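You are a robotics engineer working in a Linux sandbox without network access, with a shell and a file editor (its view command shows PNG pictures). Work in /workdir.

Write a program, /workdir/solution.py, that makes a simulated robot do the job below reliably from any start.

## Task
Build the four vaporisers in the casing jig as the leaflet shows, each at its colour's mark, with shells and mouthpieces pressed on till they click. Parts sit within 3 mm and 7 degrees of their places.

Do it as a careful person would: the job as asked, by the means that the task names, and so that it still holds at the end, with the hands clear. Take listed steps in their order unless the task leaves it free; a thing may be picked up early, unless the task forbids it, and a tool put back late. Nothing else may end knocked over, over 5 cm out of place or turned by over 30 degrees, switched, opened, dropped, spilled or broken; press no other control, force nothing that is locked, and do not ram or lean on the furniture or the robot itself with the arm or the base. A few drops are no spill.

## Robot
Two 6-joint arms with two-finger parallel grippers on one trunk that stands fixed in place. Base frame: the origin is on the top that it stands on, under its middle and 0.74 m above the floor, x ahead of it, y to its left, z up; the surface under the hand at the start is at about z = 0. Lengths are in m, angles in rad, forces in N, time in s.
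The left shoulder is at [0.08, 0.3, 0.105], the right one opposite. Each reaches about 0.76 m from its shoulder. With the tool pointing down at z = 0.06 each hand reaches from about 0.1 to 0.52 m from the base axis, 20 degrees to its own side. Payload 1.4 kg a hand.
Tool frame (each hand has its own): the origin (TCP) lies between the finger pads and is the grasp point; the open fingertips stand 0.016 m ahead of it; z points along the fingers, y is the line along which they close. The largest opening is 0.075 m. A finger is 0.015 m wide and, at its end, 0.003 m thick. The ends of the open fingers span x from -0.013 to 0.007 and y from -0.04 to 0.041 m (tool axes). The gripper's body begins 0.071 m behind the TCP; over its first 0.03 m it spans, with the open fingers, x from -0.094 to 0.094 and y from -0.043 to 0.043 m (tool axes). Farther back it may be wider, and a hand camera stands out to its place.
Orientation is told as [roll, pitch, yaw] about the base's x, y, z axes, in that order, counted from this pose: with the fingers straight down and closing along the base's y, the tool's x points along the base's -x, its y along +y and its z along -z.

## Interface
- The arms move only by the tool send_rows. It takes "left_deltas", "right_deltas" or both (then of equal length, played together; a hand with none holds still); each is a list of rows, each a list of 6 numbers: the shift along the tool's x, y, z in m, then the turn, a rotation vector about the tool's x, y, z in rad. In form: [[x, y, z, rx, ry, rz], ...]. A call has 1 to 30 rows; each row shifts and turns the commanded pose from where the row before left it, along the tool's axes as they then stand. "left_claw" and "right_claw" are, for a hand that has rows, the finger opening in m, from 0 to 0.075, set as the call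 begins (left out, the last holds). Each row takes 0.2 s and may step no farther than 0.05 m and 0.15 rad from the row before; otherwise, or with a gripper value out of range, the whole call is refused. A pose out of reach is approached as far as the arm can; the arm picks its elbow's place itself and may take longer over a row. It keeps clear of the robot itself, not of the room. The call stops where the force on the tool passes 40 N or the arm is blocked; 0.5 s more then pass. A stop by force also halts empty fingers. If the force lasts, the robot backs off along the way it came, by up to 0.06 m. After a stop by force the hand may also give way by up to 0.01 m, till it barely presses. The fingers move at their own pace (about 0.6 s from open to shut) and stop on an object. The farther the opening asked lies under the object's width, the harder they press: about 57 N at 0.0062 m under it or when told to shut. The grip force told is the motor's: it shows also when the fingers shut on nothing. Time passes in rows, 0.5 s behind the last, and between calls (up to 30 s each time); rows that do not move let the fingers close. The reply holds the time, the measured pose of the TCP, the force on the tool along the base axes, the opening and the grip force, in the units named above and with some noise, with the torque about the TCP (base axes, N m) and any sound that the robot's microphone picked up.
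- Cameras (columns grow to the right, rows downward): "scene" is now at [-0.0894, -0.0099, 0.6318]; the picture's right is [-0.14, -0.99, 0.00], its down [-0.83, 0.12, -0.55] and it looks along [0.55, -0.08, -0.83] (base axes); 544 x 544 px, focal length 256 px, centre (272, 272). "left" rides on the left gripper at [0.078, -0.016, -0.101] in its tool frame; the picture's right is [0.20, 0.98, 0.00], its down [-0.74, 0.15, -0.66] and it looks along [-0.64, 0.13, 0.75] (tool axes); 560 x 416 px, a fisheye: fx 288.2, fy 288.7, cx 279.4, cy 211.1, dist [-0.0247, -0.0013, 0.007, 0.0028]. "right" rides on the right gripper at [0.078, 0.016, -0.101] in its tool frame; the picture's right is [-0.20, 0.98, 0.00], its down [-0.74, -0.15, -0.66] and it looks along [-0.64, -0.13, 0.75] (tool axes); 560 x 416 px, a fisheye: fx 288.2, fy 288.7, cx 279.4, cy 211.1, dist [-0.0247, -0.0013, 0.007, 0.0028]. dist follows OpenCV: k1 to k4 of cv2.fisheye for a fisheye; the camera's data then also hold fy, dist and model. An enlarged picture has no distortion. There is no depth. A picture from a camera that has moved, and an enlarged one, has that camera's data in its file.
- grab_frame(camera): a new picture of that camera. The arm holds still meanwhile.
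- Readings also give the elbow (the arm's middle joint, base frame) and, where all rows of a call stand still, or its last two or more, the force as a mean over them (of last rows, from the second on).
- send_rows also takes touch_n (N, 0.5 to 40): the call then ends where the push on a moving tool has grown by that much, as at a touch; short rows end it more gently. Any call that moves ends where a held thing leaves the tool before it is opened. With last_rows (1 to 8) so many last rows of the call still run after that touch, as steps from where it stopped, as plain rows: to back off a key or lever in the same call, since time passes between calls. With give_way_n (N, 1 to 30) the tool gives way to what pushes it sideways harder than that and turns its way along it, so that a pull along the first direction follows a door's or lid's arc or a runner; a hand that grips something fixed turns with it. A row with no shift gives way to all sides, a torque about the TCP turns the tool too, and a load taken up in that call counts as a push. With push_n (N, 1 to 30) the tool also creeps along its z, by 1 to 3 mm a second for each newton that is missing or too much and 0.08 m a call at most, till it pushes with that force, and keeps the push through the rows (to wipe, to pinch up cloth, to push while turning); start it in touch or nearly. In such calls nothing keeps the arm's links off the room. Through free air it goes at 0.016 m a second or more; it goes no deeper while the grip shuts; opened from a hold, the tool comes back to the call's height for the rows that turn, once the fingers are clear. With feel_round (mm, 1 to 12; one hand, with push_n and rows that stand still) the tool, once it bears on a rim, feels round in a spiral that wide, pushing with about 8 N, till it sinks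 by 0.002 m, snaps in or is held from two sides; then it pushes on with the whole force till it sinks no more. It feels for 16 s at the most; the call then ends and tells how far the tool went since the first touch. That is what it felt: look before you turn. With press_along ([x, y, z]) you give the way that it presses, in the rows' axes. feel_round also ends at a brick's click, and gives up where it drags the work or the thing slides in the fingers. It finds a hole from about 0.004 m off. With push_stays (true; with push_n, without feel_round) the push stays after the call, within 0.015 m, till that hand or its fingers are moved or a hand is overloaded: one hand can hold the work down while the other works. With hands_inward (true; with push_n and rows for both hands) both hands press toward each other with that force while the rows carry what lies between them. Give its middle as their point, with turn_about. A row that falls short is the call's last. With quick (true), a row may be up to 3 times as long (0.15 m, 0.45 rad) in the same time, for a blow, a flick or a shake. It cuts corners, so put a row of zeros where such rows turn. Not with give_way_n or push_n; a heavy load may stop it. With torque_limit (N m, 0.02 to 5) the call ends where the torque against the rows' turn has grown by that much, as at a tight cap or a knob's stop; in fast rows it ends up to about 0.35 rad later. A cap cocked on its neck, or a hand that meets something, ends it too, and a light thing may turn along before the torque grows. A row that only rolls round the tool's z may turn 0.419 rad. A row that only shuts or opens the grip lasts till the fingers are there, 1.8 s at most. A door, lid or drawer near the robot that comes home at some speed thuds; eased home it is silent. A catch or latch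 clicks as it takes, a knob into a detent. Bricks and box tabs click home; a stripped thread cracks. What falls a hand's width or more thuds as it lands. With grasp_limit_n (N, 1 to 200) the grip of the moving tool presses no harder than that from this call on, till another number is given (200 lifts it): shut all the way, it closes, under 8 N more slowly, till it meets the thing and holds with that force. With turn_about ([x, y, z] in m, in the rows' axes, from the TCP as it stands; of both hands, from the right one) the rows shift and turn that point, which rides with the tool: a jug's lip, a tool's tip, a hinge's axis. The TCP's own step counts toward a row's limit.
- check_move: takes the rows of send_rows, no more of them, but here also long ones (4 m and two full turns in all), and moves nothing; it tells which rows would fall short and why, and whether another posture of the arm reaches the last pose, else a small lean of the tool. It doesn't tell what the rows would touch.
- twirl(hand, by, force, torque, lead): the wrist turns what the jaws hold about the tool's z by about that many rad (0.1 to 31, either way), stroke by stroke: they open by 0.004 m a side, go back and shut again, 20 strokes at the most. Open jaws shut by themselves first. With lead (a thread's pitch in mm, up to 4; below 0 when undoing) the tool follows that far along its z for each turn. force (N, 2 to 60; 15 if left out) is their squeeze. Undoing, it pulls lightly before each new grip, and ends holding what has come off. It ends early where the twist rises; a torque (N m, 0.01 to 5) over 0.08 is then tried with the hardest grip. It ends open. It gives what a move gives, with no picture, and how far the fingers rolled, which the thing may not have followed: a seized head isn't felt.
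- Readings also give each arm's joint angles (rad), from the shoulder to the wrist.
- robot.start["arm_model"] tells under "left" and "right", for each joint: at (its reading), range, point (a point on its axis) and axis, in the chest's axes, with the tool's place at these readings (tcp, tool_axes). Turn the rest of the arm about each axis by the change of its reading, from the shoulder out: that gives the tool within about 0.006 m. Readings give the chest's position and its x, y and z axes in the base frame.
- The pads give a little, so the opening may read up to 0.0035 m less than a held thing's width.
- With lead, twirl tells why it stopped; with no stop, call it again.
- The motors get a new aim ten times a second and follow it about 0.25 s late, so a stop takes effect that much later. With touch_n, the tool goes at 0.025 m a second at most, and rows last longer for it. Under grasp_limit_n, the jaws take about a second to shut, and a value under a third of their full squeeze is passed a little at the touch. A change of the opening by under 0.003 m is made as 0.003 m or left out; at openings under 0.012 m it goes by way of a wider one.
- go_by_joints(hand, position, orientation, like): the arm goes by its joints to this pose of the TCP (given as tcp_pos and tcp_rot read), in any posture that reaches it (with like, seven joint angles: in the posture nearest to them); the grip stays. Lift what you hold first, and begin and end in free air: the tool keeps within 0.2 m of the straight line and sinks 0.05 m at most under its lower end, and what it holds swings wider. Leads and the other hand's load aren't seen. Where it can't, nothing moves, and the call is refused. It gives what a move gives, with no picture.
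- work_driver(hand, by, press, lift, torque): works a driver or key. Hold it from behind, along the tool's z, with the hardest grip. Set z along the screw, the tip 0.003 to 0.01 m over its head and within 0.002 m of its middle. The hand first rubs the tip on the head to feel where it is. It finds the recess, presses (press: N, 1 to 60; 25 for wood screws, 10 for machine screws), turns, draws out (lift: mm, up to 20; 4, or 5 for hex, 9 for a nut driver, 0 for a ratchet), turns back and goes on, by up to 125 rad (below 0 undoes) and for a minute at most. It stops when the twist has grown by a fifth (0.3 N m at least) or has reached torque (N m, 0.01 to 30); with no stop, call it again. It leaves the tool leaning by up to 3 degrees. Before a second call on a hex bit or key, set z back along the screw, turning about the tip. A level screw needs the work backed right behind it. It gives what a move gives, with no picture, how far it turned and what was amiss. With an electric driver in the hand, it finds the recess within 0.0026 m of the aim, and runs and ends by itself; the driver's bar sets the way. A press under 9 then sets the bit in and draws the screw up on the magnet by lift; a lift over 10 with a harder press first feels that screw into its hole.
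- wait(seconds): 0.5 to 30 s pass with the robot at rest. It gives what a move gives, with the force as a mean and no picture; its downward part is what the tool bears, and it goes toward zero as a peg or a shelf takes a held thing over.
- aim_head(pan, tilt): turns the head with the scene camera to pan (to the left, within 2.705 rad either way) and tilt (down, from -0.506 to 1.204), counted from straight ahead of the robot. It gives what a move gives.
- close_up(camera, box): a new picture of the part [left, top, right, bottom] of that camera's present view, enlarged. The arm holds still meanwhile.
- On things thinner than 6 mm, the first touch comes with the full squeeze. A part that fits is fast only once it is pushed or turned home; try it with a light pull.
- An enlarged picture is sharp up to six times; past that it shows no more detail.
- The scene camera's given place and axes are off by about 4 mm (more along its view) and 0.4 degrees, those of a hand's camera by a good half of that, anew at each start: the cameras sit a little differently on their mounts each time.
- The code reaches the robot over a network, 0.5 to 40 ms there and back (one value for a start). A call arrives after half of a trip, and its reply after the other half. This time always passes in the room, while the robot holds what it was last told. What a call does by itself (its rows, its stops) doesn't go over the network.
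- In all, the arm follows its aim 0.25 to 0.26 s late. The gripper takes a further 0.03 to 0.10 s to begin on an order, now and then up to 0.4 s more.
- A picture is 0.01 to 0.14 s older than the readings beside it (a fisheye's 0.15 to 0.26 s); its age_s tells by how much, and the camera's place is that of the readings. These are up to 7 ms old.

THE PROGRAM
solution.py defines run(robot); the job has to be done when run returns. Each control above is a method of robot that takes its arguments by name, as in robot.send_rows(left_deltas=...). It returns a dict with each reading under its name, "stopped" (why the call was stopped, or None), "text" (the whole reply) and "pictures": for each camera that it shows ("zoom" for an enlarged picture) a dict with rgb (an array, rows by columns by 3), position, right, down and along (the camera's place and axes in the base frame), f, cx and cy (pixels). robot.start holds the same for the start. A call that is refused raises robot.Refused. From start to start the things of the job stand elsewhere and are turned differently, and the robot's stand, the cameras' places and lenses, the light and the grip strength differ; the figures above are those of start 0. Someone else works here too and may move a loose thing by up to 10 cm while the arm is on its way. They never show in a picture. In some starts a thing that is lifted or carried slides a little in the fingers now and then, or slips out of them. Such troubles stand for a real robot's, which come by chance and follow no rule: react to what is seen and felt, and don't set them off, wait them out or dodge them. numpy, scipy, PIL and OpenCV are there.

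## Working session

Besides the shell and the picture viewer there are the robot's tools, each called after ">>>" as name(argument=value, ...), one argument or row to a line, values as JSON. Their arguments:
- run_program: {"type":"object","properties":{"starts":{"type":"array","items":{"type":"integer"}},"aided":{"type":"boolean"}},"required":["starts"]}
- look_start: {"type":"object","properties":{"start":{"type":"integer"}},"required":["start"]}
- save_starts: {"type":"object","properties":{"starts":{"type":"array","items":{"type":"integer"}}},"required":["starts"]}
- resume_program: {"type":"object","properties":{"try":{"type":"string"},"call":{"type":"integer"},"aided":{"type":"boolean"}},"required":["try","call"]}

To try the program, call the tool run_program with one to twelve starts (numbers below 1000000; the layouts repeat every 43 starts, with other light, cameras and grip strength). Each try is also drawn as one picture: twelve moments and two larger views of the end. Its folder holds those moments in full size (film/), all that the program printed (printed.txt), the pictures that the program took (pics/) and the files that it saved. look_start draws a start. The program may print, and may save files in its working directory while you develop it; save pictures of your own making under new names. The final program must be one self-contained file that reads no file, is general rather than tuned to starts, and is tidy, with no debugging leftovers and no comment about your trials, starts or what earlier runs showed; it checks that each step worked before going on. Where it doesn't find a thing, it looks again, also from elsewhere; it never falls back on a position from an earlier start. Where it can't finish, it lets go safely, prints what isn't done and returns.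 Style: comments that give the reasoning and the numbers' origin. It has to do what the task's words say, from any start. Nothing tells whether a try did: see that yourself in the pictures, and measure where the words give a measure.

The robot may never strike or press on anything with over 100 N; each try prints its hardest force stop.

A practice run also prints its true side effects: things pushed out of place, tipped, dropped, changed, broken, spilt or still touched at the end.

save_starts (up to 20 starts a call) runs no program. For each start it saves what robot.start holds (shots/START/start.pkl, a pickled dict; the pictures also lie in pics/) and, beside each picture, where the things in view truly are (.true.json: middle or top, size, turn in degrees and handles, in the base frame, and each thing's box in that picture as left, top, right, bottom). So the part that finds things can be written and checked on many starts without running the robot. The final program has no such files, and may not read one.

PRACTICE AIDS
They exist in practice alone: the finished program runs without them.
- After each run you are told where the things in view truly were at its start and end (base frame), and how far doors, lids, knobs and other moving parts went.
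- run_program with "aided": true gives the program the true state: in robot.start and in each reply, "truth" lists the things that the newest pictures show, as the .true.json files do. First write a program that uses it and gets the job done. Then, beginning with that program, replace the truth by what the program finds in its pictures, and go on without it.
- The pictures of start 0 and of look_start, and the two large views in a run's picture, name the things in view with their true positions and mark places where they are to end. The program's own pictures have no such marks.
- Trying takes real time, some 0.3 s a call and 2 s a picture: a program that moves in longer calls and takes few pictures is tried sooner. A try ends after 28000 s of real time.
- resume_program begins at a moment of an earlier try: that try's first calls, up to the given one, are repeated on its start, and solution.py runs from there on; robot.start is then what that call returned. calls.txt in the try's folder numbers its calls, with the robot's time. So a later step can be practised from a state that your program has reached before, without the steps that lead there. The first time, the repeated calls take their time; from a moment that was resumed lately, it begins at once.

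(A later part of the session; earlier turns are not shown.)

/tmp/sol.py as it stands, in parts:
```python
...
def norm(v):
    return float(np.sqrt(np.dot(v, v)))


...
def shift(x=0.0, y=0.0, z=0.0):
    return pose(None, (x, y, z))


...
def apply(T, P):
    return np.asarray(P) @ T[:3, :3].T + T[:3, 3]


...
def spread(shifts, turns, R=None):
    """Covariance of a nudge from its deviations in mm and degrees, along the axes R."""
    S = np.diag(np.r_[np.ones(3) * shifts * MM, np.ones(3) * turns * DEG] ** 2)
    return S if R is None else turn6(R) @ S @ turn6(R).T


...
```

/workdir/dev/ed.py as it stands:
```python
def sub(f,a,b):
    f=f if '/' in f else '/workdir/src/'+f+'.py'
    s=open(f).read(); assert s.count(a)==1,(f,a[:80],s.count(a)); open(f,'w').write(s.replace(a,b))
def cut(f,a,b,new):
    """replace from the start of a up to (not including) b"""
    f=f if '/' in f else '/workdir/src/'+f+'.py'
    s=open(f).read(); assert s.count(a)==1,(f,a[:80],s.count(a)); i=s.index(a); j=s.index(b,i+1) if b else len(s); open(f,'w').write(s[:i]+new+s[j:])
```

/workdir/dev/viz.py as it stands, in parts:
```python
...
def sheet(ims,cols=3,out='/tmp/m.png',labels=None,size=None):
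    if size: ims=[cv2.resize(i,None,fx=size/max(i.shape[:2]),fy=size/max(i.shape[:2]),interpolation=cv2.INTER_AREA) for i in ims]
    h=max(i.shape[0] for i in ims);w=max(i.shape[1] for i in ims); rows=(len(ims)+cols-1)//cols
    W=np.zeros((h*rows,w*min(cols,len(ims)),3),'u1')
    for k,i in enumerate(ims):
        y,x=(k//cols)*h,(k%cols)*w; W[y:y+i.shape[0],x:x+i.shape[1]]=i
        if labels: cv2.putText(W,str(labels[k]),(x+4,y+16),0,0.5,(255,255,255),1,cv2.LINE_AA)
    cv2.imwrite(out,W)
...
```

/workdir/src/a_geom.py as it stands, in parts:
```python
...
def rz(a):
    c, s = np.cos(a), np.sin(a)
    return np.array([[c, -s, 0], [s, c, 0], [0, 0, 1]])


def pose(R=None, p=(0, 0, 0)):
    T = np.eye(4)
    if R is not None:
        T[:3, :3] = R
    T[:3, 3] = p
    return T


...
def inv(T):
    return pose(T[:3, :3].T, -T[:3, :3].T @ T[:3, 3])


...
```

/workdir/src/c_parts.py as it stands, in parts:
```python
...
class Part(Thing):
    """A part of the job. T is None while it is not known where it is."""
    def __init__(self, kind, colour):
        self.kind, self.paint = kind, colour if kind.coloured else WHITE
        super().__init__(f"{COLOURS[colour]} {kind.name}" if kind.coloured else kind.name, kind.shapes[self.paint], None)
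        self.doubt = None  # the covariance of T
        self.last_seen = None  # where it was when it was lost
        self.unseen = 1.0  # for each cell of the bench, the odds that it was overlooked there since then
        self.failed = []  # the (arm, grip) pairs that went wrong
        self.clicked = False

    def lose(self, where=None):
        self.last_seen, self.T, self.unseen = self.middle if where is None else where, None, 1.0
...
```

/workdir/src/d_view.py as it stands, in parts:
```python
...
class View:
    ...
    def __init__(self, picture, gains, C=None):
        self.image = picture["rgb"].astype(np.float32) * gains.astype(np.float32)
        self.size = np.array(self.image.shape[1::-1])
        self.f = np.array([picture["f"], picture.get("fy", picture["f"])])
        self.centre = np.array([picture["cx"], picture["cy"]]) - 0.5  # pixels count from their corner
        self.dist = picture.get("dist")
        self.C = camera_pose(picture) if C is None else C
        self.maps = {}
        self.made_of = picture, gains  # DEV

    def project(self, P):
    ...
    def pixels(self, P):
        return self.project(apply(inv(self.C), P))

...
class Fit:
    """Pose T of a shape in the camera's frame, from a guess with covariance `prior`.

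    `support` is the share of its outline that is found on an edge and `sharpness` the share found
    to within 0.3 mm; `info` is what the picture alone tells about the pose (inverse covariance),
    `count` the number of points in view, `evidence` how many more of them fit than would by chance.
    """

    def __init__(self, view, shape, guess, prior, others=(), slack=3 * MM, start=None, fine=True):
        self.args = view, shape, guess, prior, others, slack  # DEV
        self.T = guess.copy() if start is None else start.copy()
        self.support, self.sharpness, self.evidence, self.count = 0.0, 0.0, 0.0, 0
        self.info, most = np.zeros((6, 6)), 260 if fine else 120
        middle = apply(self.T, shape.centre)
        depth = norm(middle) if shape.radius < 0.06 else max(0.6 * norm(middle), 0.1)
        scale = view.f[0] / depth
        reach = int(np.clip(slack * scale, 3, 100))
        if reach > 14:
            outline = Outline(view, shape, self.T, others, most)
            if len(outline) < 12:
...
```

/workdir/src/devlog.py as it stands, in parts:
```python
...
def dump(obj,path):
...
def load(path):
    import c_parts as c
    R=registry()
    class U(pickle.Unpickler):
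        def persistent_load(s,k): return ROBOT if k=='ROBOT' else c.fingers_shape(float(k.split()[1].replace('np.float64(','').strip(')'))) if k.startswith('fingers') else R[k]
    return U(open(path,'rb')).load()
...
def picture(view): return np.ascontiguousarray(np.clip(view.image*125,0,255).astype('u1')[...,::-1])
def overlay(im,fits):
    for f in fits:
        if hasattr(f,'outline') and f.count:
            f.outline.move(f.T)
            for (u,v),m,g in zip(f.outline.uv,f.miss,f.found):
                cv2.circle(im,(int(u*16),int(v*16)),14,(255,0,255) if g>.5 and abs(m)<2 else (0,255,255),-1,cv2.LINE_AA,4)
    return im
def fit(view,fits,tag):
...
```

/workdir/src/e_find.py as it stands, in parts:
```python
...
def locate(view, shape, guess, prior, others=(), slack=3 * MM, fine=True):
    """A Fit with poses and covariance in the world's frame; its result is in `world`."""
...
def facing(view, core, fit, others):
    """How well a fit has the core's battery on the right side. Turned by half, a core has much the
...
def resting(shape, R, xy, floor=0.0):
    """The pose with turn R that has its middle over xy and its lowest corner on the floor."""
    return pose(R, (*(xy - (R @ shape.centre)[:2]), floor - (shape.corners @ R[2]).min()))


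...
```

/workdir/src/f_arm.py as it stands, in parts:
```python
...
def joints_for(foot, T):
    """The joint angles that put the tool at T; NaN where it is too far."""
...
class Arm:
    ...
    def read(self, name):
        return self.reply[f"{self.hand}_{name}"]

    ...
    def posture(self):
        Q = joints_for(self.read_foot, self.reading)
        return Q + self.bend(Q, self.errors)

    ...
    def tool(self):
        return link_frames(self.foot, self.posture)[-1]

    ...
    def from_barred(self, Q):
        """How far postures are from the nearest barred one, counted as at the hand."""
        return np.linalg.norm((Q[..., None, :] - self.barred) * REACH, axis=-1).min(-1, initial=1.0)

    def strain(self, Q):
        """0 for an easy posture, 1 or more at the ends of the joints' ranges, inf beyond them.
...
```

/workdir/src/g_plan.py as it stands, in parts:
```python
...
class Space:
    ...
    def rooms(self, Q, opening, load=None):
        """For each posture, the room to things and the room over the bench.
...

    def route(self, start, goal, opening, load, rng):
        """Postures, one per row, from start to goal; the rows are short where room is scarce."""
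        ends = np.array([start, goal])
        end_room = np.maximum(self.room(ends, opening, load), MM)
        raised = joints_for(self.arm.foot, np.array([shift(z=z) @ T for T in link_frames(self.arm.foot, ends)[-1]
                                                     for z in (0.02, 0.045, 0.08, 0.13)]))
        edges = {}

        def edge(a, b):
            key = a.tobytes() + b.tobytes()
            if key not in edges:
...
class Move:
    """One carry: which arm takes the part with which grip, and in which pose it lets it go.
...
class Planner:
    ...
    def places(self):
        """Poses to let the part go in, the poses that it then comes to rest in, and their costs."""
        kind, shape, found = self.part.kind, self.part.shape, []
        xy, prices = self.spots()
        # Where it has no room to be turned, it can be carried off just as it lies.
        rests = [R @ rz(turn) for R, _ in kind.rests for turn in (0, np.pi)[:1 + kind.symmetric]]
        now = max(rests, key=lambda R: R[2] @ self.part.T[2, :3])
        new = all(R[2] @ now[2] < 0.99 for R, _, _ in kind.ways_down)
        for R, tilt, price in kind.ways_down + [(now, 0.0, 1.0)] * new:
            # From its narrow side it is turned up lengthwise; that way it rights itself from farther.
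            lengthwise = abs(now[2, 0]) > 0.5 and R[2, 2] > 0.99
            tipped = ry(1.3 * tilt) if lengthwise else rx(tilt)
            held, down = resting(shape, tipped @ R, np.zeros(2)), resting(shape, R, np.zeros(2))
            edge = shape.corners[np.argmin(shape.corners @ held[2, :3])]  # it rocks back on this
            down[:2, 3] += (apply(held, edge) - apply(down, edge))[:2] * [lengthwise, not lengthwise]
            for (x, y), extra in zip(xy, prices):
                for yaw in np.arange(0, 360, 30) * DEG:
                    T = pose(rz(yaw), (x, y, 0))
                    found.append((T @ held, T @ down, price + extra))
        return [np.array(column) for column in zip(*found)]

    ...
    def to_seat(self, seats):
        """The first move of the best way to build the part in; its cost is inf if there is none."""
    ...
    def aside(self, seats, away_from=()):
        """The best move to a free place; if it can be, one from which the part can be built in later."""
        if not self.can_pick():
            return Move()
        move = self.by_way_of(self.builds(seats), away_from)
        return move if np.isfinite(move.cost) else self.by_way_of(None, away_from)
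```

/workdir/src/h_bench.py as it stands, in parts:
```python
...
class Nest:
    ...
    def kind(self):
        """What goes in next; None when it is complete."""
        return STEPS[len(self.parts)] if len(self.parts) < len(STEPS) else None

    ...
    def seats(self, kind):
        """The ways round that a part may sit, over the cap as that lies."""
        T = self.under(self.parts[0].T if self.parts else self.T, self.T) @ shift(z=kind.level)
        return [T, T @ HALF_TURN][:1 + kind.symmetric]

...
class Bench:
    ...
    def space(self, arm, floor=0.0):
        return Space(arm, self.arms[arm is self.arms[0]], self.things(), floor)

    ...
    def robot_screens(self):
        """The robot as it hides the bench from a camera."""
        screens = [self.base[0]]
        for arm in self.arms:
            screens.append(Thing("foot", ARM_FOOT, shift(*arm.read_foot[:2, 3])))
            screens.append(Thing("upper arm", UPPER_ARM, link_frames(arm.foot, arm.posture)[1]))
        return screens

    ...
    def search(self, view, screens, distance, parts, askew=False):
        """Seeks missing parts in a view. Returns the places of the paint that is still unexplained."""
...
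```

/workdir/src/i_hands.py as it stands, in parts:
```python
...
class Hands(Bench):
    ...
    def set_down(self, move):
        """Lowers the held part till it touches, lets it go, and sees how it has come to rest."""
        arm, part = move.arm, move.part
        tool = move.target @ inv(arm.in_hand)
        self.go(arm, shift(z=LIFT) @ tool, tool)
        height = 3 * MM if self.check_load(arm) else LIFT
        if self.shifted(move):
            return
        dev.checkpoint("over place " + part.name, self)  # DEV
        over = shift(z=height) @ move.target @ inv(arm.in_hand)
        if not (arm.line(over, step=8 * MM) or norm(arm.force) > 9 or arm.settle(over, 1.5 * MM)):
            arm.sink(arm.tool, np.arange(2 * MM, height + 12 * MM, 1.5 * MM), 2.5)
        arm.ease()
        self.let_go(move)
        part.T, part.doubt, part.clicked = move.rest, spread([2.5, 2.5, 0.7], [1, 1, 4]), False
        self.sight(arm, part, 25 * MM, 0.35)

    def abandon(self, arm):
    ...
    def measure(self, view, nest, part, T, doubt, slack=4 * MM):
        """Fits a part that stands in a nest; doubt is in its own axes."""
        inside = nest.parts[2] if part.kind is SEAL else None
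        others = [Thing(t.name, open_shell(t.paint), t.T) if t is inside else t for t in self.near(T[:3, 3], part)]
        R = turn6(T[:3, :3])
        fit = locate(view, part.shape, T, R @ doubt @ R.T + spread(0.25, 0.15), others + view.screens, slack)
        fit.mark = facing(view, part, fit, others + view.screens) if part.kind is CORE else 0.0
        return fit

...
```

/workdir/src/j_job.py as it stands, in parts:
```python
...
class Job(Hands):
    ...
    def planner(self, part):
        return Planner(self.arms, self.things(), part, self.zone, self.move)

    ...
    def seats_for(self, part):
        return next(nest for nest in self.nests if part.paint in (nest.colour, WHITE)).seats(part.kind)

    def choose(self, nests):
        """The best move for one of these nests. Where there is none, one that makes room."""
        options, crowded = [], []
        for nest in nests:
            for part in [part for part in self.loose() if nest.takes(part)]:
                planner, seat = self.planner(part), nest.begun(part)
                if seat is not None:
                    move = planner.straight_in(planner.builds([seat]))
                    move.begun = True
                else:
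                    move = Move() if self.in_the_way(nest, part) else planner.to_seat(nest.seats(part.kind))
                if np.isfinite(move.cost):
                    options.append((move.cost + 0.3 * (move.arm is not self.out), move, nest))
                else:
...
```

```bash
cd /workdir && cat src/f_arm.py
```

```text
from e_find import *  # DEV

# ---------------------------------------------------------------------------
# The arms. Links and ranges are those of robot.start["arm_model"]; all six joints
# stand at zero with the arm straight up, and functions take stacks of postures.
# ---------------------------------------------------------------------------
AXES = (2, 1, 1, 1, 0, 2)
LINKS = np.array([(0, 0, 0), (20, 0, 0), (0, 0, 264), (-60, 0, 245), (0, 0, 73.9), (0, 0, 0)]) * MM
FLANGE = shift(44 * MM, 0, 166.4 * MM)
KINK = np.arctan2(60, 245)  # the elbow's angle when the arm is stretched
# Each range is cut short of its stop, and the elbow's of the stretched arm.
# They are the right arm's; the left one swings as far the other way.
LOWEST = np.array([-2.5, -1.45, KINK + 0.25, -1.5, -1.42, -2.0])
HIGHEST = np.array([2.95, 1.95, 2.98, 1.5, 1.42, 2.0])
PARKED = np.array([0, -0.45, 1.3, 0.9, 0, 0])  # folded high over its own foot
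# Rough weights (link, place along it in m, kg): only the way they bend the joints counts.
WEIGHTS = ((1, 0.13, 1.2), (2, 0.13, 1.0), (3, 0.05, 0.45), (4, 0.0, 0.4), (5, 0.07, 0.7))
REACH = np.array([0.4, 0.45, 0.35, 0.26, 0.24, 0.13])  # about how far a radian of each joint moves the hand
WIDE = 75 * MM
EMPTY = 3 * MM  # the thinnest thing held, a squeezed seal, keeps the jaws 6 mm apart


class Trouble(Exception):
    """A step went wrong in a way that a new look at the bench may mend."""


class Barred(Trouble):
    """The robot will not take a posture; nothing has moved."""


def link_frames(foot, Q):
    """The pose of each link and, last, of the tool."""
    frames, T = [], foot
    for j, axis in enumerate(AXES):
        a, b = (axis + 1) % 3, (axis + 2) % 3
        M = np.zeros(Q.shape[:-1] + (4, 4)) + shift(*LINKS[j])
        M[..., a, a] = M[..., b, b] = np.cos(Q[..., j])
        M[..., b, a] = np.sin(Q[..., j])
        M[..., a, b] = -M[..., b, a]
        T = T @ M
        frames.append(T)
    return frames + [T @ FLANGE]


def joints_for(foot, T):
    """The joint angles that put the tool at T; NaN where it is too far."""
    T = inv(foot) @ T
    R = T[..., :3, :3]
    wrist = T[..., :3, 3] - R @ FLANGE[:3, 3]
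    swing = np.arctan2(wrist[..., 1], wrist[..., 0])
    c, s = np.cos(swing)[..., None], np.sin(swing)[..., None]
    outward, across = c * R[..., 0, :] + s * R[..., 1, :], c * R[..., 1, :] - s * R[..., 0, :]
    pitch = (np.arctan2(outward[..., 2], R[..., 2, 2]) + 1) % (2 * np.pi) - 1
    x = np.hypot(wrist[..., 0], wrist[..., 1]) - LINKS[1, 0] - LINKS[4, 2] * np.sin(pitch)
    z = wrist[..., 2] - LINKS[4, 2] * np.cos(pitch)
    upper, fore = LINKS[2, 2], norm(LINKS[3])
    cosine = (x * x + z * z - upper ** 2 - fore ** 2) / (2 * upper * fore)
    bend = np.arccos(np.where(np.abs(cosine) <= 1, cosine, np.nan))
    shoulder = np.arctan2(x, z) - np.arctan2(fore * np.sin(bend), upper + fore * np.cos(bend))
    return np.stack([swing, shoulder, bend + KINK, pitch - shoulder - bend - KINK,
                     -np.arcsin(np.clip(across[..., 2], -1, 1)), np.arctan2(across[..., 0], across[..., 1])], -1)


def gravity_torques(Q):
    """What the arm's weight puts on the four middle joints (N m)."""
    frames = link_frames(np.eye(4), Q)
    torques = np.zeros(Q.shape[:-1] + (4,))
    for link, along, mass in WEIGHTS:
        for j in range(1, min(link, 4) + 1):
            lever = frames[link][..., :3, 3] + along * frames[link][..., :3, 2] - frames[j][..., :3, 3]
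            axis = frames[j][..., :3, AXES[j]]
            torques[..., j - 1] += 9.81 * mass * (lever[..., 0] * axis[..., 1] - lever[..., 1] * axis[..., 0])
    return torques


def levers(frames, P):
    """For each joint, the torque that a unit of force at point P puts on it, as a row."""
    return np.stack([np.cross(F[..., :3, axis], P - F[..., :3, 3]) for F, axis in zip(frames, AXES)], -2)


def between(A, B, step, turn=0.1):
    """Poses on the straight way from A to B, without A."""
    d = gap(A, B)
    n = max(1, int(np.ceil(max(norm(d[:3]) / step, norm(d[3:]) / turn))))
    return [nudge(A, d * k / n) for k in range(1, n + 1)]


class Arm:
    """One arm, with what its camera has taught about where its readings are wrong.

    `errors` holds the nudge of the foot (6), the joints' offsets (6), the give of the four
    middle joints under the arm's weight (4) and the nudge of the camera on its mount (6);
    `doubt` is their covariance. Postures and poses are true ones unless called readings.
    """

    # The offsets give the 2 to 6 degrees that the hand is said to be off; most of it is in the wrist.
    DOUBT = np.diag(np.r_[np.array([6, 6, 3]) * MM, np.array([0.4, 0.4, 0.6, 1, 1, 1.2, 3, 3, 3]) * DEG,
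                          np.array([0.04, 0.04, 0.2, 0.5]) * DEG, [2.5 * MM] * 3, [0.3 * DEG] * 3] ** 2)
    GIVE = np.array([0.05, 0.05, 0.35, 0.9]) * DEG  # per N m, seen as the camera's sag over many postures
    # N m per rad: from the force read against the command's lead, with the fingers on the bench.
    STIFFNESS = np.array([300, 260, 300, 13, 13, 10])
    REST = spread(0.7, 0.2)  # what this model leaves unexplained

    def __init__(self, robot, hand):
        self.robot, self.hand, self.reply = robot, hand, robot.start
        self.side = 1 if hand == "left" else -1
        self.errors, self.doubt = np.r_[np.zeros(12), self.GIVE, np.zeros(6)], self.DOUBT.copy()
        self.read_foot = shift(0.06, 0.3 * self.side, 0.105)
        picture = robot.start["pictures"][hand]
        self.gains = white_balance(picture["rgb"])
        self.lens = View(picture, self.gains)
        self.told_mount = inv(self.reading) @ self.lens.C
        self.aim = self.reading  # the commanded pose, by dead reckoning
        self.free_lead = np.zeros(6)
        self.opening = WIDE
        self.held = None  # the part in the fingers
        self.gripped = self.in_hand = None  # its pose in the tool's frame, as it was gripped and as it was seen
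        self.seen_well = 0.0  # how sharply it was seen so
        self.sounds, self.calibrated = [], False
        self.barred = np.zeros((0, 6))  # postures that the robot would not take

    def read(self, name):
        return self.reply[f"{self.hand}_{name}"]

    @property
    def reading(self):
        roll, pitch, yaw = self.read("tcp_rot")
        return pose(rz(yaw) @ ry(pitch) @ rx(roll) @ DOWN, self.read("tcp_pos"))

    @property
    def force(self):
        return np.array(self.reply.get(f"{self.hand}_mean force", self.read("ft_force")))

    @property
    def foot(self):
        return nudge(self.read_foot, self.errors[:6])

    @property
    def mount(self):
        return nudge(self.told_mount, self.errors[16:])

    @property
    def posture(self):
        Q = joints_for(self.read_foot, self.reading)
        return Q + self.bend(Q, self.errors)

    @property
    def tool(self):
        return link_frames(self.foot, self.posture)[-1]

    @property
    def load(self):
        """The shape of the held part. The pads give by 1.3 mm under the full grip of about 52 N."""
        if self.held.kind is SEAL:
            width = self.read("gripper_width") + (0.4 + 0.017 * self.read("grasp_force")) * MM
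            return squeezed_seal(int(np.abs(self.gripped[1, :2]).argmax()), round(width, 4))
        return self.held.shape

    @property
    def carried(self):
        """The pose of the held part."""
        return self.tool @ self.in_hand

    @staticmethod
    def bend(Q, errors):
        """True joint angles less their readings."""
        bend = np.zeros(Q.shape) + errors[6:12]
        bend[..., 1:5] += errors[12:16] * gravity_torques(Q)
        return bend

    def camera(self, errors=None, Q=None):
        """The camera's pose, at the present or other joint readings."""
        errors = self.errors if errors is None else errors
        Q = joints_for(self.read_foot, self.reading) if Q is None else Q
        tool = link_frames(nudge(self.read_foot, errors[:6]), Q + self.bend(Q, errors))[-1]
        return tool @ nudge(self.told_mount, errors[16:])

    def as_read(self, Q):
        return Q - self.bend(Q - self.bend(Q, self.errors), self.errors)

    def from_barred(self, Q):
        """How far postures are from the nearest barred one, counted as at the hand."""
        return np.linalg.norm((Q[..., None, :] - self.barred) * REACH, axis=-1).min(-1, initial=1.0)

    def strain(self, Q):
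        """0 for an easy posture, 1 or more at the ends of the joints' ranges, inf beyond them.
        With elbow and wrist folded tight, or with the arm right across the front of the pole, there
        is little room to mend a mishap."""
        near = (0.5 * ramp(Q[..., 2] + Q[..., 3], 3.35, 3.8) + ramp(-self.side * Q[..., 0], 1.3, 1.65)
                + 2 * ramp(-self.from_barred(Q), -0.08, -0.02))
        Q = (Q - self.errors[6:12]) * [-self.side, 1, 1, 1, 1, 1]
        spare = np.minimum(Q - LOWEST, HIGHEST - Q).min(-1)
        return np.where(spare > 0, ramp(-spare, -0.25, 0) ** 2 + near, np.inf)

    # -- Moving ---------------------------------------------------------------

    def rows(self, poses):
        """The argument of a call that takes the command through these poses."""
        steps = [inv(A) @ B for A, B in zip([self.aim, *poses], poses)]
        return {f"{self.hand}_deltas": [[float(x) for x in (*D[:3, 3], *rotvec(D[:3, :3]))] for D in steps]}

    def refuses(self, path, then):
        """Asks the robot whether it would go along a path and then to a few more postures; the first
        that it would not take is barred."""
        Q = np.vstack([path[::-(len(path) // 25 + 1)][::-1], *then])
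        text = self.robot.check_move(**self.rows(link_frames(self.read_foot, self.as_read(Q))[-1]))["text"]
        short = re.search(r"short: row (\d+)", text)
        if short:
            dev.say("   ?", text[:200], len(Q))  # DEV
            self.barred = np.vstack([self.barred, Q[int(short[1]) - 1]])
        return bool(short)

    def send(self, poses, opening=None, retreat=True, **options):
        """Commands the poses one per row; returns why the arm stopped short, or None."""
        if opening is not None:
            self.opening = float(np.clip(opening, 0, WIDE))
            options[f"{self.hand}_claw"] = self.opening
        origin = self.aim
        for first in range(0, len(poses), 30):
            start, chunk = self.aim, poses[first:first + 30]
            self.reply = self.robot.send_rows(**self.rows(chunk), **options)
            self.aim, text = chunk[-1], self.reply["text"]
            self.sounds += [word for word in ("snap", "click", "thud") if word in text]
            dev.reply(self)  # DEV
            short = re.search(r"out of reach.*?row (\d+)", text)
            why = self.reply["stopped"] or (short and "out of reach")
            if why and "row's line" in text:
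                way = gap(start, self.aim)
                share = (self.reading - start)[:3, 3] @ way[:3] / (way[:3] @ way[:3] + 1e-12)
                self.aim = nudge(start, way * min(share, 1))
            elif why or "push_n" in options:
                self.aim = self.reading
            if self.held and ("left the tool" in text or self.read("gripper_width") < EMPTY):
                part, self.held = self.held, None
                part.lose(apply(self.tool @ self.in_hand, part.shape.centre))
                raise Trouble(f"the {part.name} slipped out of the {self.hand} hand")
            if short and retreat:  # that posture is barred, and two rows back there is room to go round it
                row = first + int(short[1]) - 1
                Q = joints_for(self.read_foot, np.array([poses[row], self.reading]))
                Q = Q[np.isnan(Q[0]).any() * 1]
                self.barred = np.vstack([self.barred, Q + self.bend(Q, self.errors)])
                way = [self.aim, *[origin, *poses][max(row - 1, 0):row + 1][::-1]]
                self.send([T for A, B in zip(way, way[1:]) for T in between(A, B, 0.03)], retreat=False)
            if why:
                return why
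        return None

    def stay(self, rows=1, opening=None, **options):
        return self.send([self.aim] * rows, opening, **options)

    def follow(self, path, opening=None):
        """Goes through true postures, one per row."""
        lag = gap(self.aim, self.reading)
        if norm(lag[:3]) > 4 * MM or norm(lag[3:]) > 1.5 * DEG:  # more than friction explains
            self.aim = self.reading
        poses = [self.aim]
        for T in link_frames(self.read_foot, self.as_read(np.array(path)))[-1]:
            poses += between(poses[-1], T, 0.049, 0.148)
        why = self.send(poses[1:] + poses[-1:], opening)
        if not why and norm(self.force) > 12:  # in free air it reads under 5 N
            why, self.barred = "it leans on something", np.vstack([self.barred, self.posture])
            self.send(poses[-2:-5:-1])
        if why:
            raise Trouble(f"the {self.hand} arm stopped on its way: {why}")

    def reading_for(self, T):
        Q = joints_for(self.foot, T)
        if np.isnan(Q).any():
            raise Trouble(f"the {self.hand} arm is too short")
        return link_frames(self.read_foot, self.as_read(Q))[-1]

    def line(self, *stops, start=None, step=12 * MM, opening=None, rest=0, **options):
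        """Goes straight from stop to stop. The command keeps its present lead over the tool, which
        counts as being at `start` if that is given: so it does not pull at what guides it."""
        poses, start = [self.aim], self.reading if start is None else self.reading_for(start)
        for T in stops:
            poses += between(poses[-1], nudge(self.aim, gap(start, self.reading_for(T))), step)
        return self.send(poses[1:] + poses[-1:] * rest, opening, **options)

    def bear(self, point, newtons):
        """Presses down harder on a point by so much, without pushing it sideways.

        Each joint is a spring, so its command has to lead by its torque over its stiffness.
        """
        Q = joints_for(self.read_foot, self.reading)
        torques = -newtons * levers(link_frames(self.foot, self.posture), point)[:, 2]
        lead = gap(self.reading, link_frames(self.read_foot, Q + torques / self.STIFFNESS)[-1])
        poses = between(self.aim, nudge(self.aim, lead), 2 * MM)
        return self.send(poses + poses[-1:])

    def ease(self):
        """Takes the push off: the command goes back to the lead that it had in free air."""
        return self.send(between(self.aim, nudge(self.reading, self.free_lead), 4 * MM))

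    def sink(self, T, depths, limit=3.5):
        """From pose T, goes down to each depth in turn till it meets something; True if it has.

        The arm gives by about 4 N for each mm, so short steps keep the touch gentle. The robot's
        own stop at a touch is fooled by the joints' friction, and shifts the hand sideways.
        """
        for above, depth in zip([0, *depths], depths):
            guard = dict(touch_n=12) if depth - above > 4 * MM else {}
            why = self.line(shift(z=-depth) @ T, start=shift(z=-above) @ T, step=5 * MM if guard else 1.3 * MM, **guard)
            dev.say("      sink %.1f" % (depth / MM), dev.six(gap(T, self.tool)), self.force)  # DEV
            if why or self.force[2] > limit:
                return True
        return False

    def settle(self, T, near=0.5 * MM):
        """Friction leaves each move off by about 0.5 mm, at random: tries again till it is near.
        Returns why the arm stopped short, or None."""
        for _ in range(3):
            off = gap(self.tool, T) * [1, 1, 0.6, 1, 1, 1]
            if (norm(off[:3]) < near and norm(off[3:]) < 0.7 * DEG) or norm(self.force) > 9:
                break
            if why := self.line(T):
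                return why
        self.free_lead = gap(self.reading, self.aim)
        return None

    # -- Looking --------------------------------------------------------------

    def look(self, points=None, margin=0.0):
        """A picture that holds the points with a margin, enlarged if they allow it."""
        C, side = self.camera(), np.inf
        if points is not None:
            P = apply(inv(C), points)
            uv = self.lens.project(P)
            side = max(np.ptp(uv, axis=0).max() + 2 * margin * self.lens.f[0] / norm(P.mean(0)), 100)
        if side > self.lens.size.min():
            picture = self.robot.grab_frame(camera=self.hand)["pictures"][self.hand]
        else:
            low = np.clip((uv.min(0) + uv.max(0) - side) / 2, 0, self.lens.size - side)
            box = [float(x) for x in (*low, *(low + side))]
            picture = self.robot.close_up(camera=self.hand, box=box)["pictures"]["zoom"]
        self.gains = white_balance(picture["rgb"], self.gains)
        return View(picture, self.gains, C)

    def screens(self):
        """The fingers and what they hold, as things that hide others from the camera."""
        things = [Thing("fingers", fingers_shape(round(self.read("gripper_width"), 4)), self.tool)]
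        return things + ([Thing("load", self.load, self.carried)] if self.held else [])

    def slopes(self, seen):
        """How a pose in the camera's frame, seen(errors), changes with each of the errors."""
        now = seen(self.errors)
        return np.stack([gap(now, seen(self.errors + 1e-5 * e)) for e in np.eye(len(self.errors))], 1) / 1e-5

    def learn(self, slopes, prior, guess, fit):
        """A Kalman step on the errors, from a fit that began at guess +- prior."""
        lever = self.doubt @ slopes.T
        self.errors = self.errors + lever @ np.linalg.solve(prior, gap(guess, fit.T))
        self.doubt = self.doubt - lever @ np.linalg.solve(np.eye(6) + fit.info @ prior, fit.info) @ lever.T
        self.doubt = (self.doubt + self.doubt.T) / 2
        self.doubt[:16, :16] += 5e-4 * self.DOUBT[:16, :16]  # never grow too sure of a rough model

    def learn_mount(self):
        """Finds the camera's place on the hand from the fingers' outline; True if that worked."""
        fingers = self.screens()[0]
        view = self.look(apply(fingers.T, np.vstack([p.corners for p in fingers.shape.pieces[1::3]])), 22 * MM)
        slopes = self.slopes(lambda errors: inv(nudge(self.told_mount, errors[16:])))
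        guess, prior = inv(self.mount), slopes @ self.doubt @ slopes.T + spread(0.2, 0.1)
        slack = 1.5 * MM + 3 * np.sqrt(prior[0, 0])
        fit = Fit(view, fingers.shape, guess, prior, slack=slack)
        dev.fit(view, fit, "fingers")  # DEV
        if fit.support > 0.6:
            self.learn(slopes, prior, guess, fit)
        return fit.support > 0.6

    def find(self, view, shape, T, doubt, others, trust=0.65):
        """Fits a thing that is believed at T +- doubt, and learns from it if the fit is good.

        The result's `world` is where this arm has to go to meet the thing, its own errors
        included, and `doubt` the covariance of that.
        """
        Q = joints_for(self.read_foot, self.reading)
        slopes = self.slopes(lambda errors: inv(self.camera(errors, Q)) @ T)
        back = inv(self.camera())
        R = turn6(back[:3, :3])
        guess, prior = back @ T, slopes @ self.doubt @ slopes.T + self.REST + R @ doubt @ R.T
        slack = 1.5 * MM + 2.5 * np.sqrt(prior[0, 0] + prior[1, 1])
        others = [(o.shape, back @ o.T) for o in list(others) + self.screens()]
        fit = best_fit(view, shape, guess, prior, others, slack)
        off = gap(guess, fit.T)
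        fit.surprise = float(np.sqrt(off @ np.linalg.solve(prior, off)))
        if fit.support > trust and fit.count > 40 and fit.surprise < 5:
            self.learn(slopes, prior, guess, fit)
        view.C = self.camera()
        fit.world = view.C @ fit.T
        fit.doubt = R.T @ np.linalg.inv(fit.info + np.linalg.inv(prior)) @ R
        return fit
```

```bash
cd /workdir && sleep 240; cat /tmp/a.txt /tmp/b.txt; cat /tmp/bash_jobs.1000/d893af071dde/std*
```

```text
mouthpiece [ 0.    0.93 -0.36] ['111>24>!', '24>!', '24>!', '24>!', '111>24>!']
mouthpiece [ 0.  0. -1.] ['111>24>!', '111>24>!', '111>24>!', '111>24>!', '111>24>!']
mouthpiece [-0.91  0.   -0.41] ['31>!', '114>31>!', '114>31>!', '31>!', '114>31>!']
end cap [ 0.  0. -1.] ['100>15>!', '180>100>15>!', '100>15>!', '100>15>!', '100>15>!']
end cap [0. 1. 0.] ['30>!', '15>!', '15>!', '15>!', '15>!']
end cap [-1.  0.  0.] ['19>!', '19>!', '0>!', '0>!', '19>!']
top seal [ 0.  0. -1.] ['110>45>!', '110>45>!', '110>45>!', '110>45>!', '110>45>!']
top seal [ 0.    0.94 -0.34] ['45>!', '45>!', '45>!', '45>!', '110>45>!']
top seal [-0.8  0.  -0.6] ['39>!', '127>39>!', '127>39>!', '127>127>127>127>127>', '127>39>!']
shell [0. 1. 0.] ['90>0>!', '90>0>!', '90>0>!', '0>!', '90>0>!']
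shell [-1.  0.  0.] ['0>!', '0>!', '0>!', '90>0>!', '0>!']
shell [ 0.  0. -1.] ['180>90>0>!', '90>0>!', '180>90>0>!', '180>90>0>!', '90>0>!']
Traceback (most recent call last):
  File "/workdir/dev/whynot.py", line 13, in <module>
    gain=S.gains()
  File "/workdir/src/e_find.py", line 144, in gains
    draw(canvas, view, thing.shape, thing.T, self.step, label=1)
    ~~~~^^^^^^^^^^^^^^^^^^^^^^^^^^^^^^^^^^^^^^^^^^^^^^^^^^^^^^^^
  File "/workdir/src/e_find.py", line 96, in draw
    M = inv(view.C) @ T
        ~~~~~~~~~~~~^~~
ValueError: matmul: Input operand 1 does not have enough dimensions (has 0, gufunc core with signature (n?,k),(k,m?)->(n?,m?) requires 1)
mouthpiece [ 0.    0.93 -0.36] ['111>24>!', '24>!', '24>!', '24>!', '111>24>!']
mouthpiece [ 0.  0. -1.] ['111>24>!', '111>24>!', '111>24>!', '111>24>!', '111>24>!']
mouthpiece [-0.91  0.   -0.41] ['31>!', '114>31>!', '114>31>!', '31>!', '114>31>!']
end cap [ 0.  0. -1.] ['100>15>!', '180>100>15>!', '100>15>!', '100>15>!', '100>15>!']
end cap [0. 1. 0.] ['30>!', '15>!', '15>!', '15>!', '15>!']
end cap [-1.  0.  0.] ['19>!', '19>!', '0>!', '0>!', '19>!']
top seal [ 0.  0. -1.] ['110>45>!', '110>45>!', '110>45>!', '110>45>!', '110>45>!']
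top seal [ 0.    0.94 -0.34] ['45>!', '45>!', '45>!', '45>!', '110>45>!']
top seal [-0.8  0.  -0.6] ['39>!', '127>39>!', '127>39>!', '127>127>127>127>127>', '127>39>!']
shell [0. 1. 0.] ['90>0>!', '90>0>!', '90>0>!', '0>!', '90>0>!']
shell [-1.  0.  0.] ['0>!', '0>!', '0>!', '90>0>!', '0>!']
shell [ 0.  0. -1.] ['180>90>0>!', '90>0>!', '180>90>0>!', '180>90>0>!', '90>0>!']
view 145 ['purple mouthpiece']
 patch 4 [605, 130, 18, 21] 262 [ 361. -382.   15.]
    guess 155 tilt 114 [ 370. -377.   23.] -> 8.55 1.98 [0.6  0.53 0.3  1.98] [ 371. -377.   23.]
    guess 139 tilt 111 [ 374. -376.   16.] -> 8.48 1.67 [0.56 0.42 0.26 1.67] [ 373. -374.   16.]
    guess 138 tilt 111 [ 361. -395.   16.] -> 8.20 1.49 [0.55 0.27 0.27 1.49] [ 363. -394.   16.]
    guess 133 tilt 114 [ 356. -391.   23.] -> 8.16 1.73 [0.59 0.34 0.3  1.73] [ 356. -389.   23.]
 patch 4 [432, 180, 21, 4] 64 [ 285. -113.   15.]
```

```bash
cd /workdir && export OMP_NUM_THREADS=1 OPENBLAS_NUM_THREADS=1; cat > /tmp/t2.py <<'E'
import sys; sys.path[:0]=['/workdir/src','/workdir/dev']
import devlog as dev
from j_job import *
from viz import sheet
d='/workdir/runs/029_start54/fits/'
shape=MOUTHPIECE.shapes[PURPLE]; ims=[]
for n in (147,151,238,145):
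    view=dev.load(d+'%03d.pkl'%n)[1]; res=[]
    for roll in (0,25,-25,50,-50):
      for yaw in range(0,360,30):
        T=resting(shape,rz(yaw*DEG)@ry(114*DEG)@rz(roll*DEG),np.array([0.36,-0.382]))
        f=locate(view,shape,T,spread([5,5,2],15),[],8*MM,fine=False); res.append((f.sharpness,f.support,f))
    res.sort(key=lambda r:-r[0]); 
    f=max((locate(view,shape,r[2].world,spread([3,3,2],8),[],3*MM) for r in res[:5]),key=lambda f:f.sharpness)
    T=f.world; print(n,'%.2f %.2f'%(f.support,f.sharpness),(apply(T,shape.centre)*1e3).round(1),'up in part',T[2,:3].round(3),'tilt %.1f'%np.degrees(np.arccos(T[2,2])),'lowest %.1f'%(apply(T,shape.corners)[:,2].min()*1e3))
    im=dev.overlay(dev.picture(view),[f]); u,v=view.pixels(apply(T,shape.centre)).astype(int); r=int(0.035*view.f[0]/norm(T[:3,3]-view.C[:3,3])); ims.append(cv2.resize(im[max(v-r,0):v+r,max(u-r,0):u+r],(450,450)))
sheet(ims,4,size=450)
E
python3 /tmp/t2.py
```

```text
147 0.89 0.78 [ 360.  -382.4   15.3] up in part [-0.84   0.354 -0.411] tilt 114.3 lowest -1.0
151 0.89 0.73 [ 359.7 -383.9   10.2] up in part [-0.84   0.342 -0.42 ] tilt 114.8 lowest -6.0
238 0.91 0.66 [ 362.  -386.2   10.9] up in part [-0.632  0.609 -0.478] tilt 118.6 lowest -4.5
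145 0.78 0.57 [ 359.2 -383.1   13.9] up in part [-0.665  0.648 -0.372] tilt 111.8 lowest -1.9
```

View /tmp/m.png

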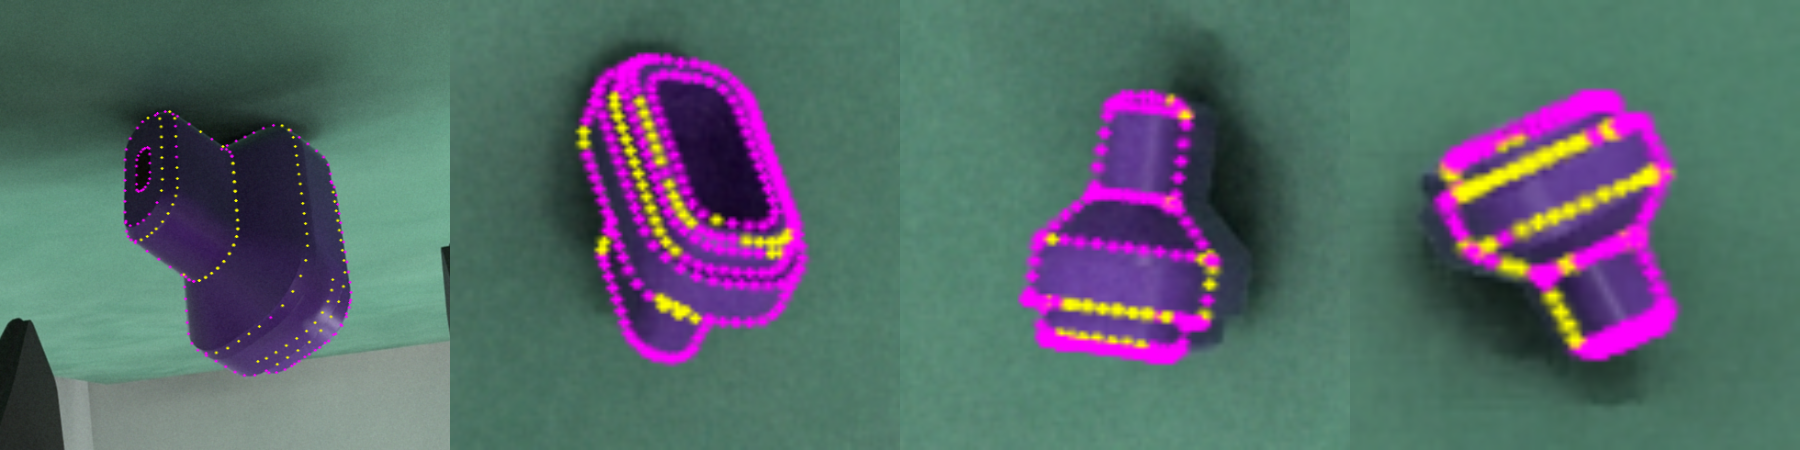

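```bash
cd /workdir && export OMP_NUM_THREADS=1 OPENBLAS_NUM_THREADS=1; cat > /tmp/t3.py <<'E'
import sys,time; sys.path[:0]=['/workdir/src','/workdir/dev']
import devlog as dev
from j_job import *
d='/workdir/runs/029_start54/'
job=dev.load(d+'ck0839.pkl')[0]; part=next(p for p in job.parts if p.name=='purple mouthpiece')
for n in (146,148,151,238):
    D=dev.load(d+'fits/%03d.pkl'%n); view=D[1]
    for askew in (False,True):
        part.T=None; t=time.time()
        job.search(view,job.robot_screens()[:1],norm(view.C[:3,3]-(0.36,-0.382,0.015)),[part],askew)
        print(n,askew,None if part.T is None else ((part.middle*1e3).round(),part.T[2,:3].round(2)),'%.1fs'%(time.time()-t),flush=True)
E
cat > /tmp/t4.py <<'E'
import sys,time; sys.path[:0]=['/workdir/src','/workdir/dev']
import devlog as dev
from j_job import *
job=dev.load('/workdir/runs/029_start54/ck0839.pkl')[0]; rng=np.random.default_rng(0)
for a in job.arms: a.barred=np.zeros((0,6))
part=next(p for p in job.parts if p.name=='purple mouthpiece')
for roll in (22,45,67):
  for yaw in (0,90,200):
    part.failed=[]; part.T=resting(part.shape,rz(yaw*DEG)@ry(114*DEG)@rz(roll*DEG),np.array([0.33,-0.33])); t=time.time()
    m=job.planner(part).to_seat(job.seats_for(part))
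    print(roll,yaw,'%.1f'%m.cost,m.arm and ('w%.0f'%(m.width*1e3),m.G[:3,1].round(2),m.target[2,:3].round(2)),'%.0fs'%(time.time()-t),flush=True)
E
(timeout 550 python3 /tmp/t3.py >/tmp/a.txt 2>&1 & timeout 550 python3 /tmp/t4.py > /tmp/b.txt 2>&1; wait); cat /tmp/a.txt /tmp/b.txt
```

```text
146 False None 0.3s
146 True (array([ 358., -381.,   13.]), array([0.06, 1.  , 0.02])) 0.9s
148 False None 0.2s
148 True (array([ 358., -382.,   16.]), array([-0.83,  0.36, -0.43])) 0.6s
151 False None 0.3s
151 True (array([ 360., -377.,   16.]), array([-0.83,  0.35, -0.42])) 0.7s
238 False None 0.2s
238 True (array([ 357., -384.,   15.]), array([-0.62,  0.64, -0.46])) 0.7s
22 0 6.4 ('w10', array([-0.,  1.,  0.]), array([-0.91,  0.  , -0.41])) 2s
22 90 7.2 ('w10', array([-0.,  1.,  0.]), array([-0.91,  0.  , -0.41])) 2s
22 200 3.9 ('w24', array([ 0., -1., -0.]), array([-0.52,  0.  ,  0.86])) 3s
45 0 7.3 ('w24', array([-0.,  1.,  0.]), array([-0.91,  0.  , -0.41])) 2s
45 90 inf ('w10', array([-0.,  1.,  0.]), array([0., 0., 1.])) 20s
45 200 7.0 ('w24', array([ 0., -1., -0.]), array([-0.91,  0.  , -0.41])) 2s
67 0 7.2 ('w38', array([1., 0., 0.]), array([ 0.  ,  0.93, -0.36])) 3s
67 90 6.9 ('w38', array([-1., -0., -0.]), array([ 0.  ,  0.93, -0.36])) 2s
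67 200 6.9 ('w38', array([-1., -0., -0.]), array([ 0.  ,  0.93, -0.36])) 2s
```

```bash
cd /workdir && export OMP_NUM_THREADS=1 OPENBLAS_NUM_THREADS=1; cat > /tmp/t5.py <<'E'
import sys,time,pickle; sys.path[:0]=['/workdir/src','/workdir/dev']
import devlog as dev
from j_job import *
d='/workdir/runs/029_start54/'
job=dev.load(d+'ck0170.pkl')[0]; arm=job.arms[0]
f=open(d+'replies.pkl','rb'); R=[]
try:
    while True: R.append(pickle.load(f))
except EOFError: pass
R=[r for r in R if r[1]=='left' and 275<r[3]['clock']<330]
for r in R: print(r[0],r[3]['clock'],np.round(r[3]['left_joint angles'],2),r[3]['left_tcp_pos'])
r=[r for r in R if r[3]['clock']<293][-1]; arm.reply=r[3]; arm.aim=r[2]
part=next(p for p in job.parts if p.name=='blue end cap'); arm.held=part
print('barred',arm.barred.round(2)); print('posture',arm.posture.round(2),'from barred',arm.from_barred(arm.posture))
S=job.space(arm); load=(part.shape,arm.in_hand); w=arm.read('gripper_width')
print('room',S.rooms(arm.posture,w,load),S.rooms(arm.posture,w))
for z in (0.02,0.045,0.08,0.13):
    Q=joints_for(arm.foot,shift(z=z)@arm.tool); print(z,Q.round(2),arm.strain(Q),S.rooms(Q,w,load),arm.from_barred(Q))
    Q=joints_for(arm.foot,arm.tool@shift(z=-z)); print('   back',Q.round(2),arm.strain(Q),S.rooms(Q,w,load),arm.from_barred(Q))
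dev.dump((job,),'/tmp/stuck.pkl')
for k in range(3):
    t=time.time()
    try: p=S.route(arm.posture,PARKED,w,load,job.rng); print('ok',len(p),time.time()-t)
    except Trouble as e: print(e,time.time()-t)
E
python3 /tmp/t5.py
```

```text
148 285.1 [ 2.4  -0.02  0.    2.2   1.4   1.73 -0.45] [0.0052, 0.189, 0.0814]
149 286.6 [ 2.53  0.11  0.    2.25  1.33  1.76 -0.3 ] [-0.0016, 0.2031, 0.0577]
151 288.1 [ 2.5   0.12  0.    2.36  1.2   1.77 -0.32] [0.012, 0.2059, 0.031]
152 288.8 [ 2.5   0.12  0.    2.37  1.19  1.77 -0.34] [0.014, 0.2059, 0.0295]
153 290.3 [ 2.49  0.12  0.    2.37  1.19  1.77 -0.34] [0.0141, 0.2055, 0.0288]
154 291.8 [ 2.52  0.11  0.    2.28  1.29  1.77 -0.32] [0.0021, 0.201, 0.0499]
156 323.6 [ 2.51  0.16  0.    2.32  1.2   1.77 -0.32] [0.0025, 0.2011, 0.0292]
157 324.5 [ 2.51  0.16  0.    2.32  1.2   1.76 -0.32] [0.0029, 0.2019, 0.0291]
158 326.7 [ 2.53  0.1   0.    2.15  1.43  1.76 -0.31] [-0.0123, 0.1956, 0.0808]
barred [[-2.58 -0.2   2.37  1.22 -0.16  0.48]
 [-2.61 -0.19  2.39  1.22 -0.16  0.48]
 [-2.62 -0.04  2.46  1.1  -0.2   0.45]]
posture [-2.52  0.11  2.27  1.25 -0.17  0.3 ] from barred 0.11413583646135178
room (np.float64(0.01025973921681178), np.float64(0.01897673984069356)) (np.float64(0.01025973921681178), np.float64(0.02331376607456894))
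0.02 [-2.52  0.07  2.23  1.33 -0.17  0.3 ] 1.4821799566576932 (np.float64(0.011426656599806503), np.float64(0.038976739840693574)) 0.1235064234759982
   back [-2.53  0.11  2.19  1.33 -0.16  0.29] 1.4180664423179152 (np.float64(0.014439540760229672), np.float64(0.03627613874724842)) 0.13744961976521103
0.045 [-2.52  0.02  2.16  1.44 -0.17  0.3 ] 2.13836562008612 (np.float64(0.012903763812301653), np.float64(0.06397673984069363)) 0.14331384664531718
   back [-2.55  0.11  2.09  1.43 -0.15  0.28] 1.9427669198324482 (np.float64(0.024775565781490337), np.float64(0.05790038738044197)) 0.17473257442083917
0.08 [-2.52 -0.02  2.06  1.59 -0.17  0.3 ] inf (np.float64(0.022254841044444036), np.float64(0.09897673984069338)) 0.17099666096891075
   back [-2.57  0.14  1.94  1.56 -0.14  0.26] inf (np.float64(0.03318196246957104), np.float64(0.0881743354669128)) 0.23545990896399174
0.13 [-2.51 -0.05  1.89  1.79 -0.17  0.3 ] inf (np.float64(0.02437551883373395), np.float64(0.14897673984069346)) 0.23887198921874633
   back [-2.59  0.2   1.69  1.75 -0.13  0.24] inf (np.float64(0.03289246523058086), np.float64(0.13142283273329988)) 0.331010439487453
ok 28 0.8853216171264648
ok 28 3.3467302322387695
ok 26 2.3742237091064453
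```

```bash
cd /workdir && export OMP_NUM_THREADS=1 OPENBLAS_NUM_THREADS=1; cat > /tmp/e.py <<'E'
import sys; sys.path.insert(0,'/workdir/dev')
from ed import *
sub('g_plan','''    def route(self, start, goal, opening, load, rng):
        """Postures, one per row, from start to goal; the rows are short where room is scarce."""
''','''    def route(self, start, goal, *how):
        """Postures, one per row, from start to goal. From behind its own foot, an arm may have to fold up first."""
        try:
            return self.roadmap(start, goal, *how)
        except Trouble:
            return np.vstack([self.roadmap(start, PARKED, *how), self.roadmap(PARKED, goal, *how)])

    def roadmap(self, start, goal, opening, load, rng):
        """The shortest free way over random postures between start and goal; its rows are short where room is scarce."""
''')
sub('g_plan','''        for R, tilt, price in kind.ways_down + [(now, 0.0, 1.0)] * new:
''','''        for R, tilt, price in kind.ways_down + [(now, 0.0, 1.0)] * new:
            if R[2] @ now[2] > 0.99:  # such carries must not go on for ever
                price += 0.4 * self.part.carries
''')
sub('c_parts','''        self.clicked = False

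    def lose''','''        self.carries = 0  # how often it has been set down
        self.clicked = False

    def lose''')
sub('i_hands','''        part.T, part.doubt, part.clicked = move.rest, spread([2.5, 2.5, 0.7], [1, 1, 4]), False
''','''        part.T, part.doubt, part.clicked = move.rest, spread([2.5, 2.5, 0.7], [1, 1, 4]), False
        part.carries += 1
''')
sub('j_job','''        for nest in nests:
            nest.troubles += 3
''','''        for nest, part, _ in crowded:  # set down anywhere else, it may lie better
            move = self.planner(part).aside(nest.seats(part.kind), [part.middle]) if part.carries < 4 else Move()
            if np.isfinite(move.cost):
                return move, nest
        for nest in nests:
            nest.troubles += 3
''')
# attributes declared where they belong
sub('d_view','''        self.maps = {}
''','''        self.maps = {}
        self.screens = []  # what of the robot's hand is in the way
''')
sub('d_view','''    `count` the number of points in view, `evidence` how many more of them fit than would by chance.
    """
''','''    `count` the number of points in view, `evidence` how many more of them fit than would by chance.
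    """

    # Filled in by whoever knows the camera's pose: the pose in the world's frame, its covariance,
    # how many standard deviations it lies from the guess, and for a core how well it faces.
    world, doubt, surprise, mark = None, None, 0.0, 0.0
''')
sub('i_hands','''        fit.mark = facing(view, part, fit, others + view.screens) if part.kind is CORE else 0.0
''','''        if part.kind is CORE:
            fit.mark = facing(view, part, fit, others + view.screens)
''')
E
python3 /tmp/e.py; cat > /tmp/t6.py <<'E'
import sys,time,pickle; sys.path[:0]=['/workdir/src','/workdir/dev']
import devlog as dev
from j_job import *
Part.carries=0
job=dev.load('/tmp/stuck.pkl')[0]; arm=job.arms[0]; part=arm.held
S=job.space(arm); load=(part.shape,arm.in_hand); w=arm.read('gripper_width')
for xy in ((0.43,0.25),(0.16,-0.035)):
    Qs=np.array([joints_for(arm.foot,pose(rz(a),(*xy,0.025))@inv(arm.in_hand)) for a in np.arange(0,6.28,0.5)]); Q=Qs[np.nanargmin(arm.strain(Qs))]
    for f in (S.roadmap,S.route):
        t=time.time()
        try: p=f(arm.posture,Q,w,load,job.rng); print('ok',len(p),'%.0fs'%(time.time()-t))
        except Trouble as e: print(e,'%.0fs'%(time.time()-t))
print(S.roadmap(PARKED,PARKED,w,load,job.rng))
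E
python3 /tmp/t6.py; cat dev/build.py; cat src/a_geom.py | head -50
```

```text
no free way for the left arm 18s
ok 32 15s
no free way for the left arm 14s
ok 43 22s
[[ 0.   -0.45  1.3   0.9   0.    0.  ]]
"""build.py [out]: joins src/ into one file"""
import sys,glob,re,os,ast
out=sys.argv[1] if len(sys.argv)>1 else '/workdir/solution.py'
parts=[]
for f in sorted(glob.glob('/workdir/src/?_*.py')):
    parts.append(''.join(l for l in open(f) if not l.rstrip().endswith('# DEV')).strip('\n'))
text='\n\n\n'.join(parts)+'\n'
text=re.sub(r'\n{4,}','\n\n\n',text)
ast.parse(text); assert not re.search(r'\bdev\.|DEV',text)
open(out,'w').write(text); print(len(text.split('\n')),'lines; longest',max(map(len,text.split('\n'))))
import functools
import itertools
import re

import cv2
import numpy as np
from scipy.sparse.csgraph import dijkstra
from scipy.spatial import ConvexHull
from scipy.spatial.distance import cdist
from scipy.spatial.transform import Rotation
import devlog as dev  # DEV

# ---------------------------------------------------------------------------
# Geometry. Poses are 4x4 matrices; lengths in m, angles in rad.
# ---------------------------------------------------------------------------
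MM = 0.001
DEG = np.pi / 180
UP = np.array([0.0, 0.0, 1.0])
DOWN = np.diag([-1.0, 1.0, -1.0])  # the tool's axes at roll = pitch = yaw = 0


def norm(v):
    return float(np.sqrt(np.dot(v, v)))


def unit(v):
    return v / (np.linalg.norm(v, axis=-1, keepdims=True) + 1e-12)


def wrap(angle, period=2 * np.pi):
    return (angle + period / 2) % period - period / 2


def skew(v):
    return np.array([[0, -v[2], v[1]], [v[2], 0, -v[0]], [-v[1], v[0], 0]])


def rot(v):
    """Rotation matrix of a rotation vector."""
    return cv2.Rodrigues(np.array(v, float))[0]


def rotvec(R):
    return Rotation.from_matrix(R).as_rotvec()


def rx(a):
    c, s = np.cos(a), np.sin(a)
    return np.array([[1, 0, 0], [0, c, -s], [0, s, c]])
```

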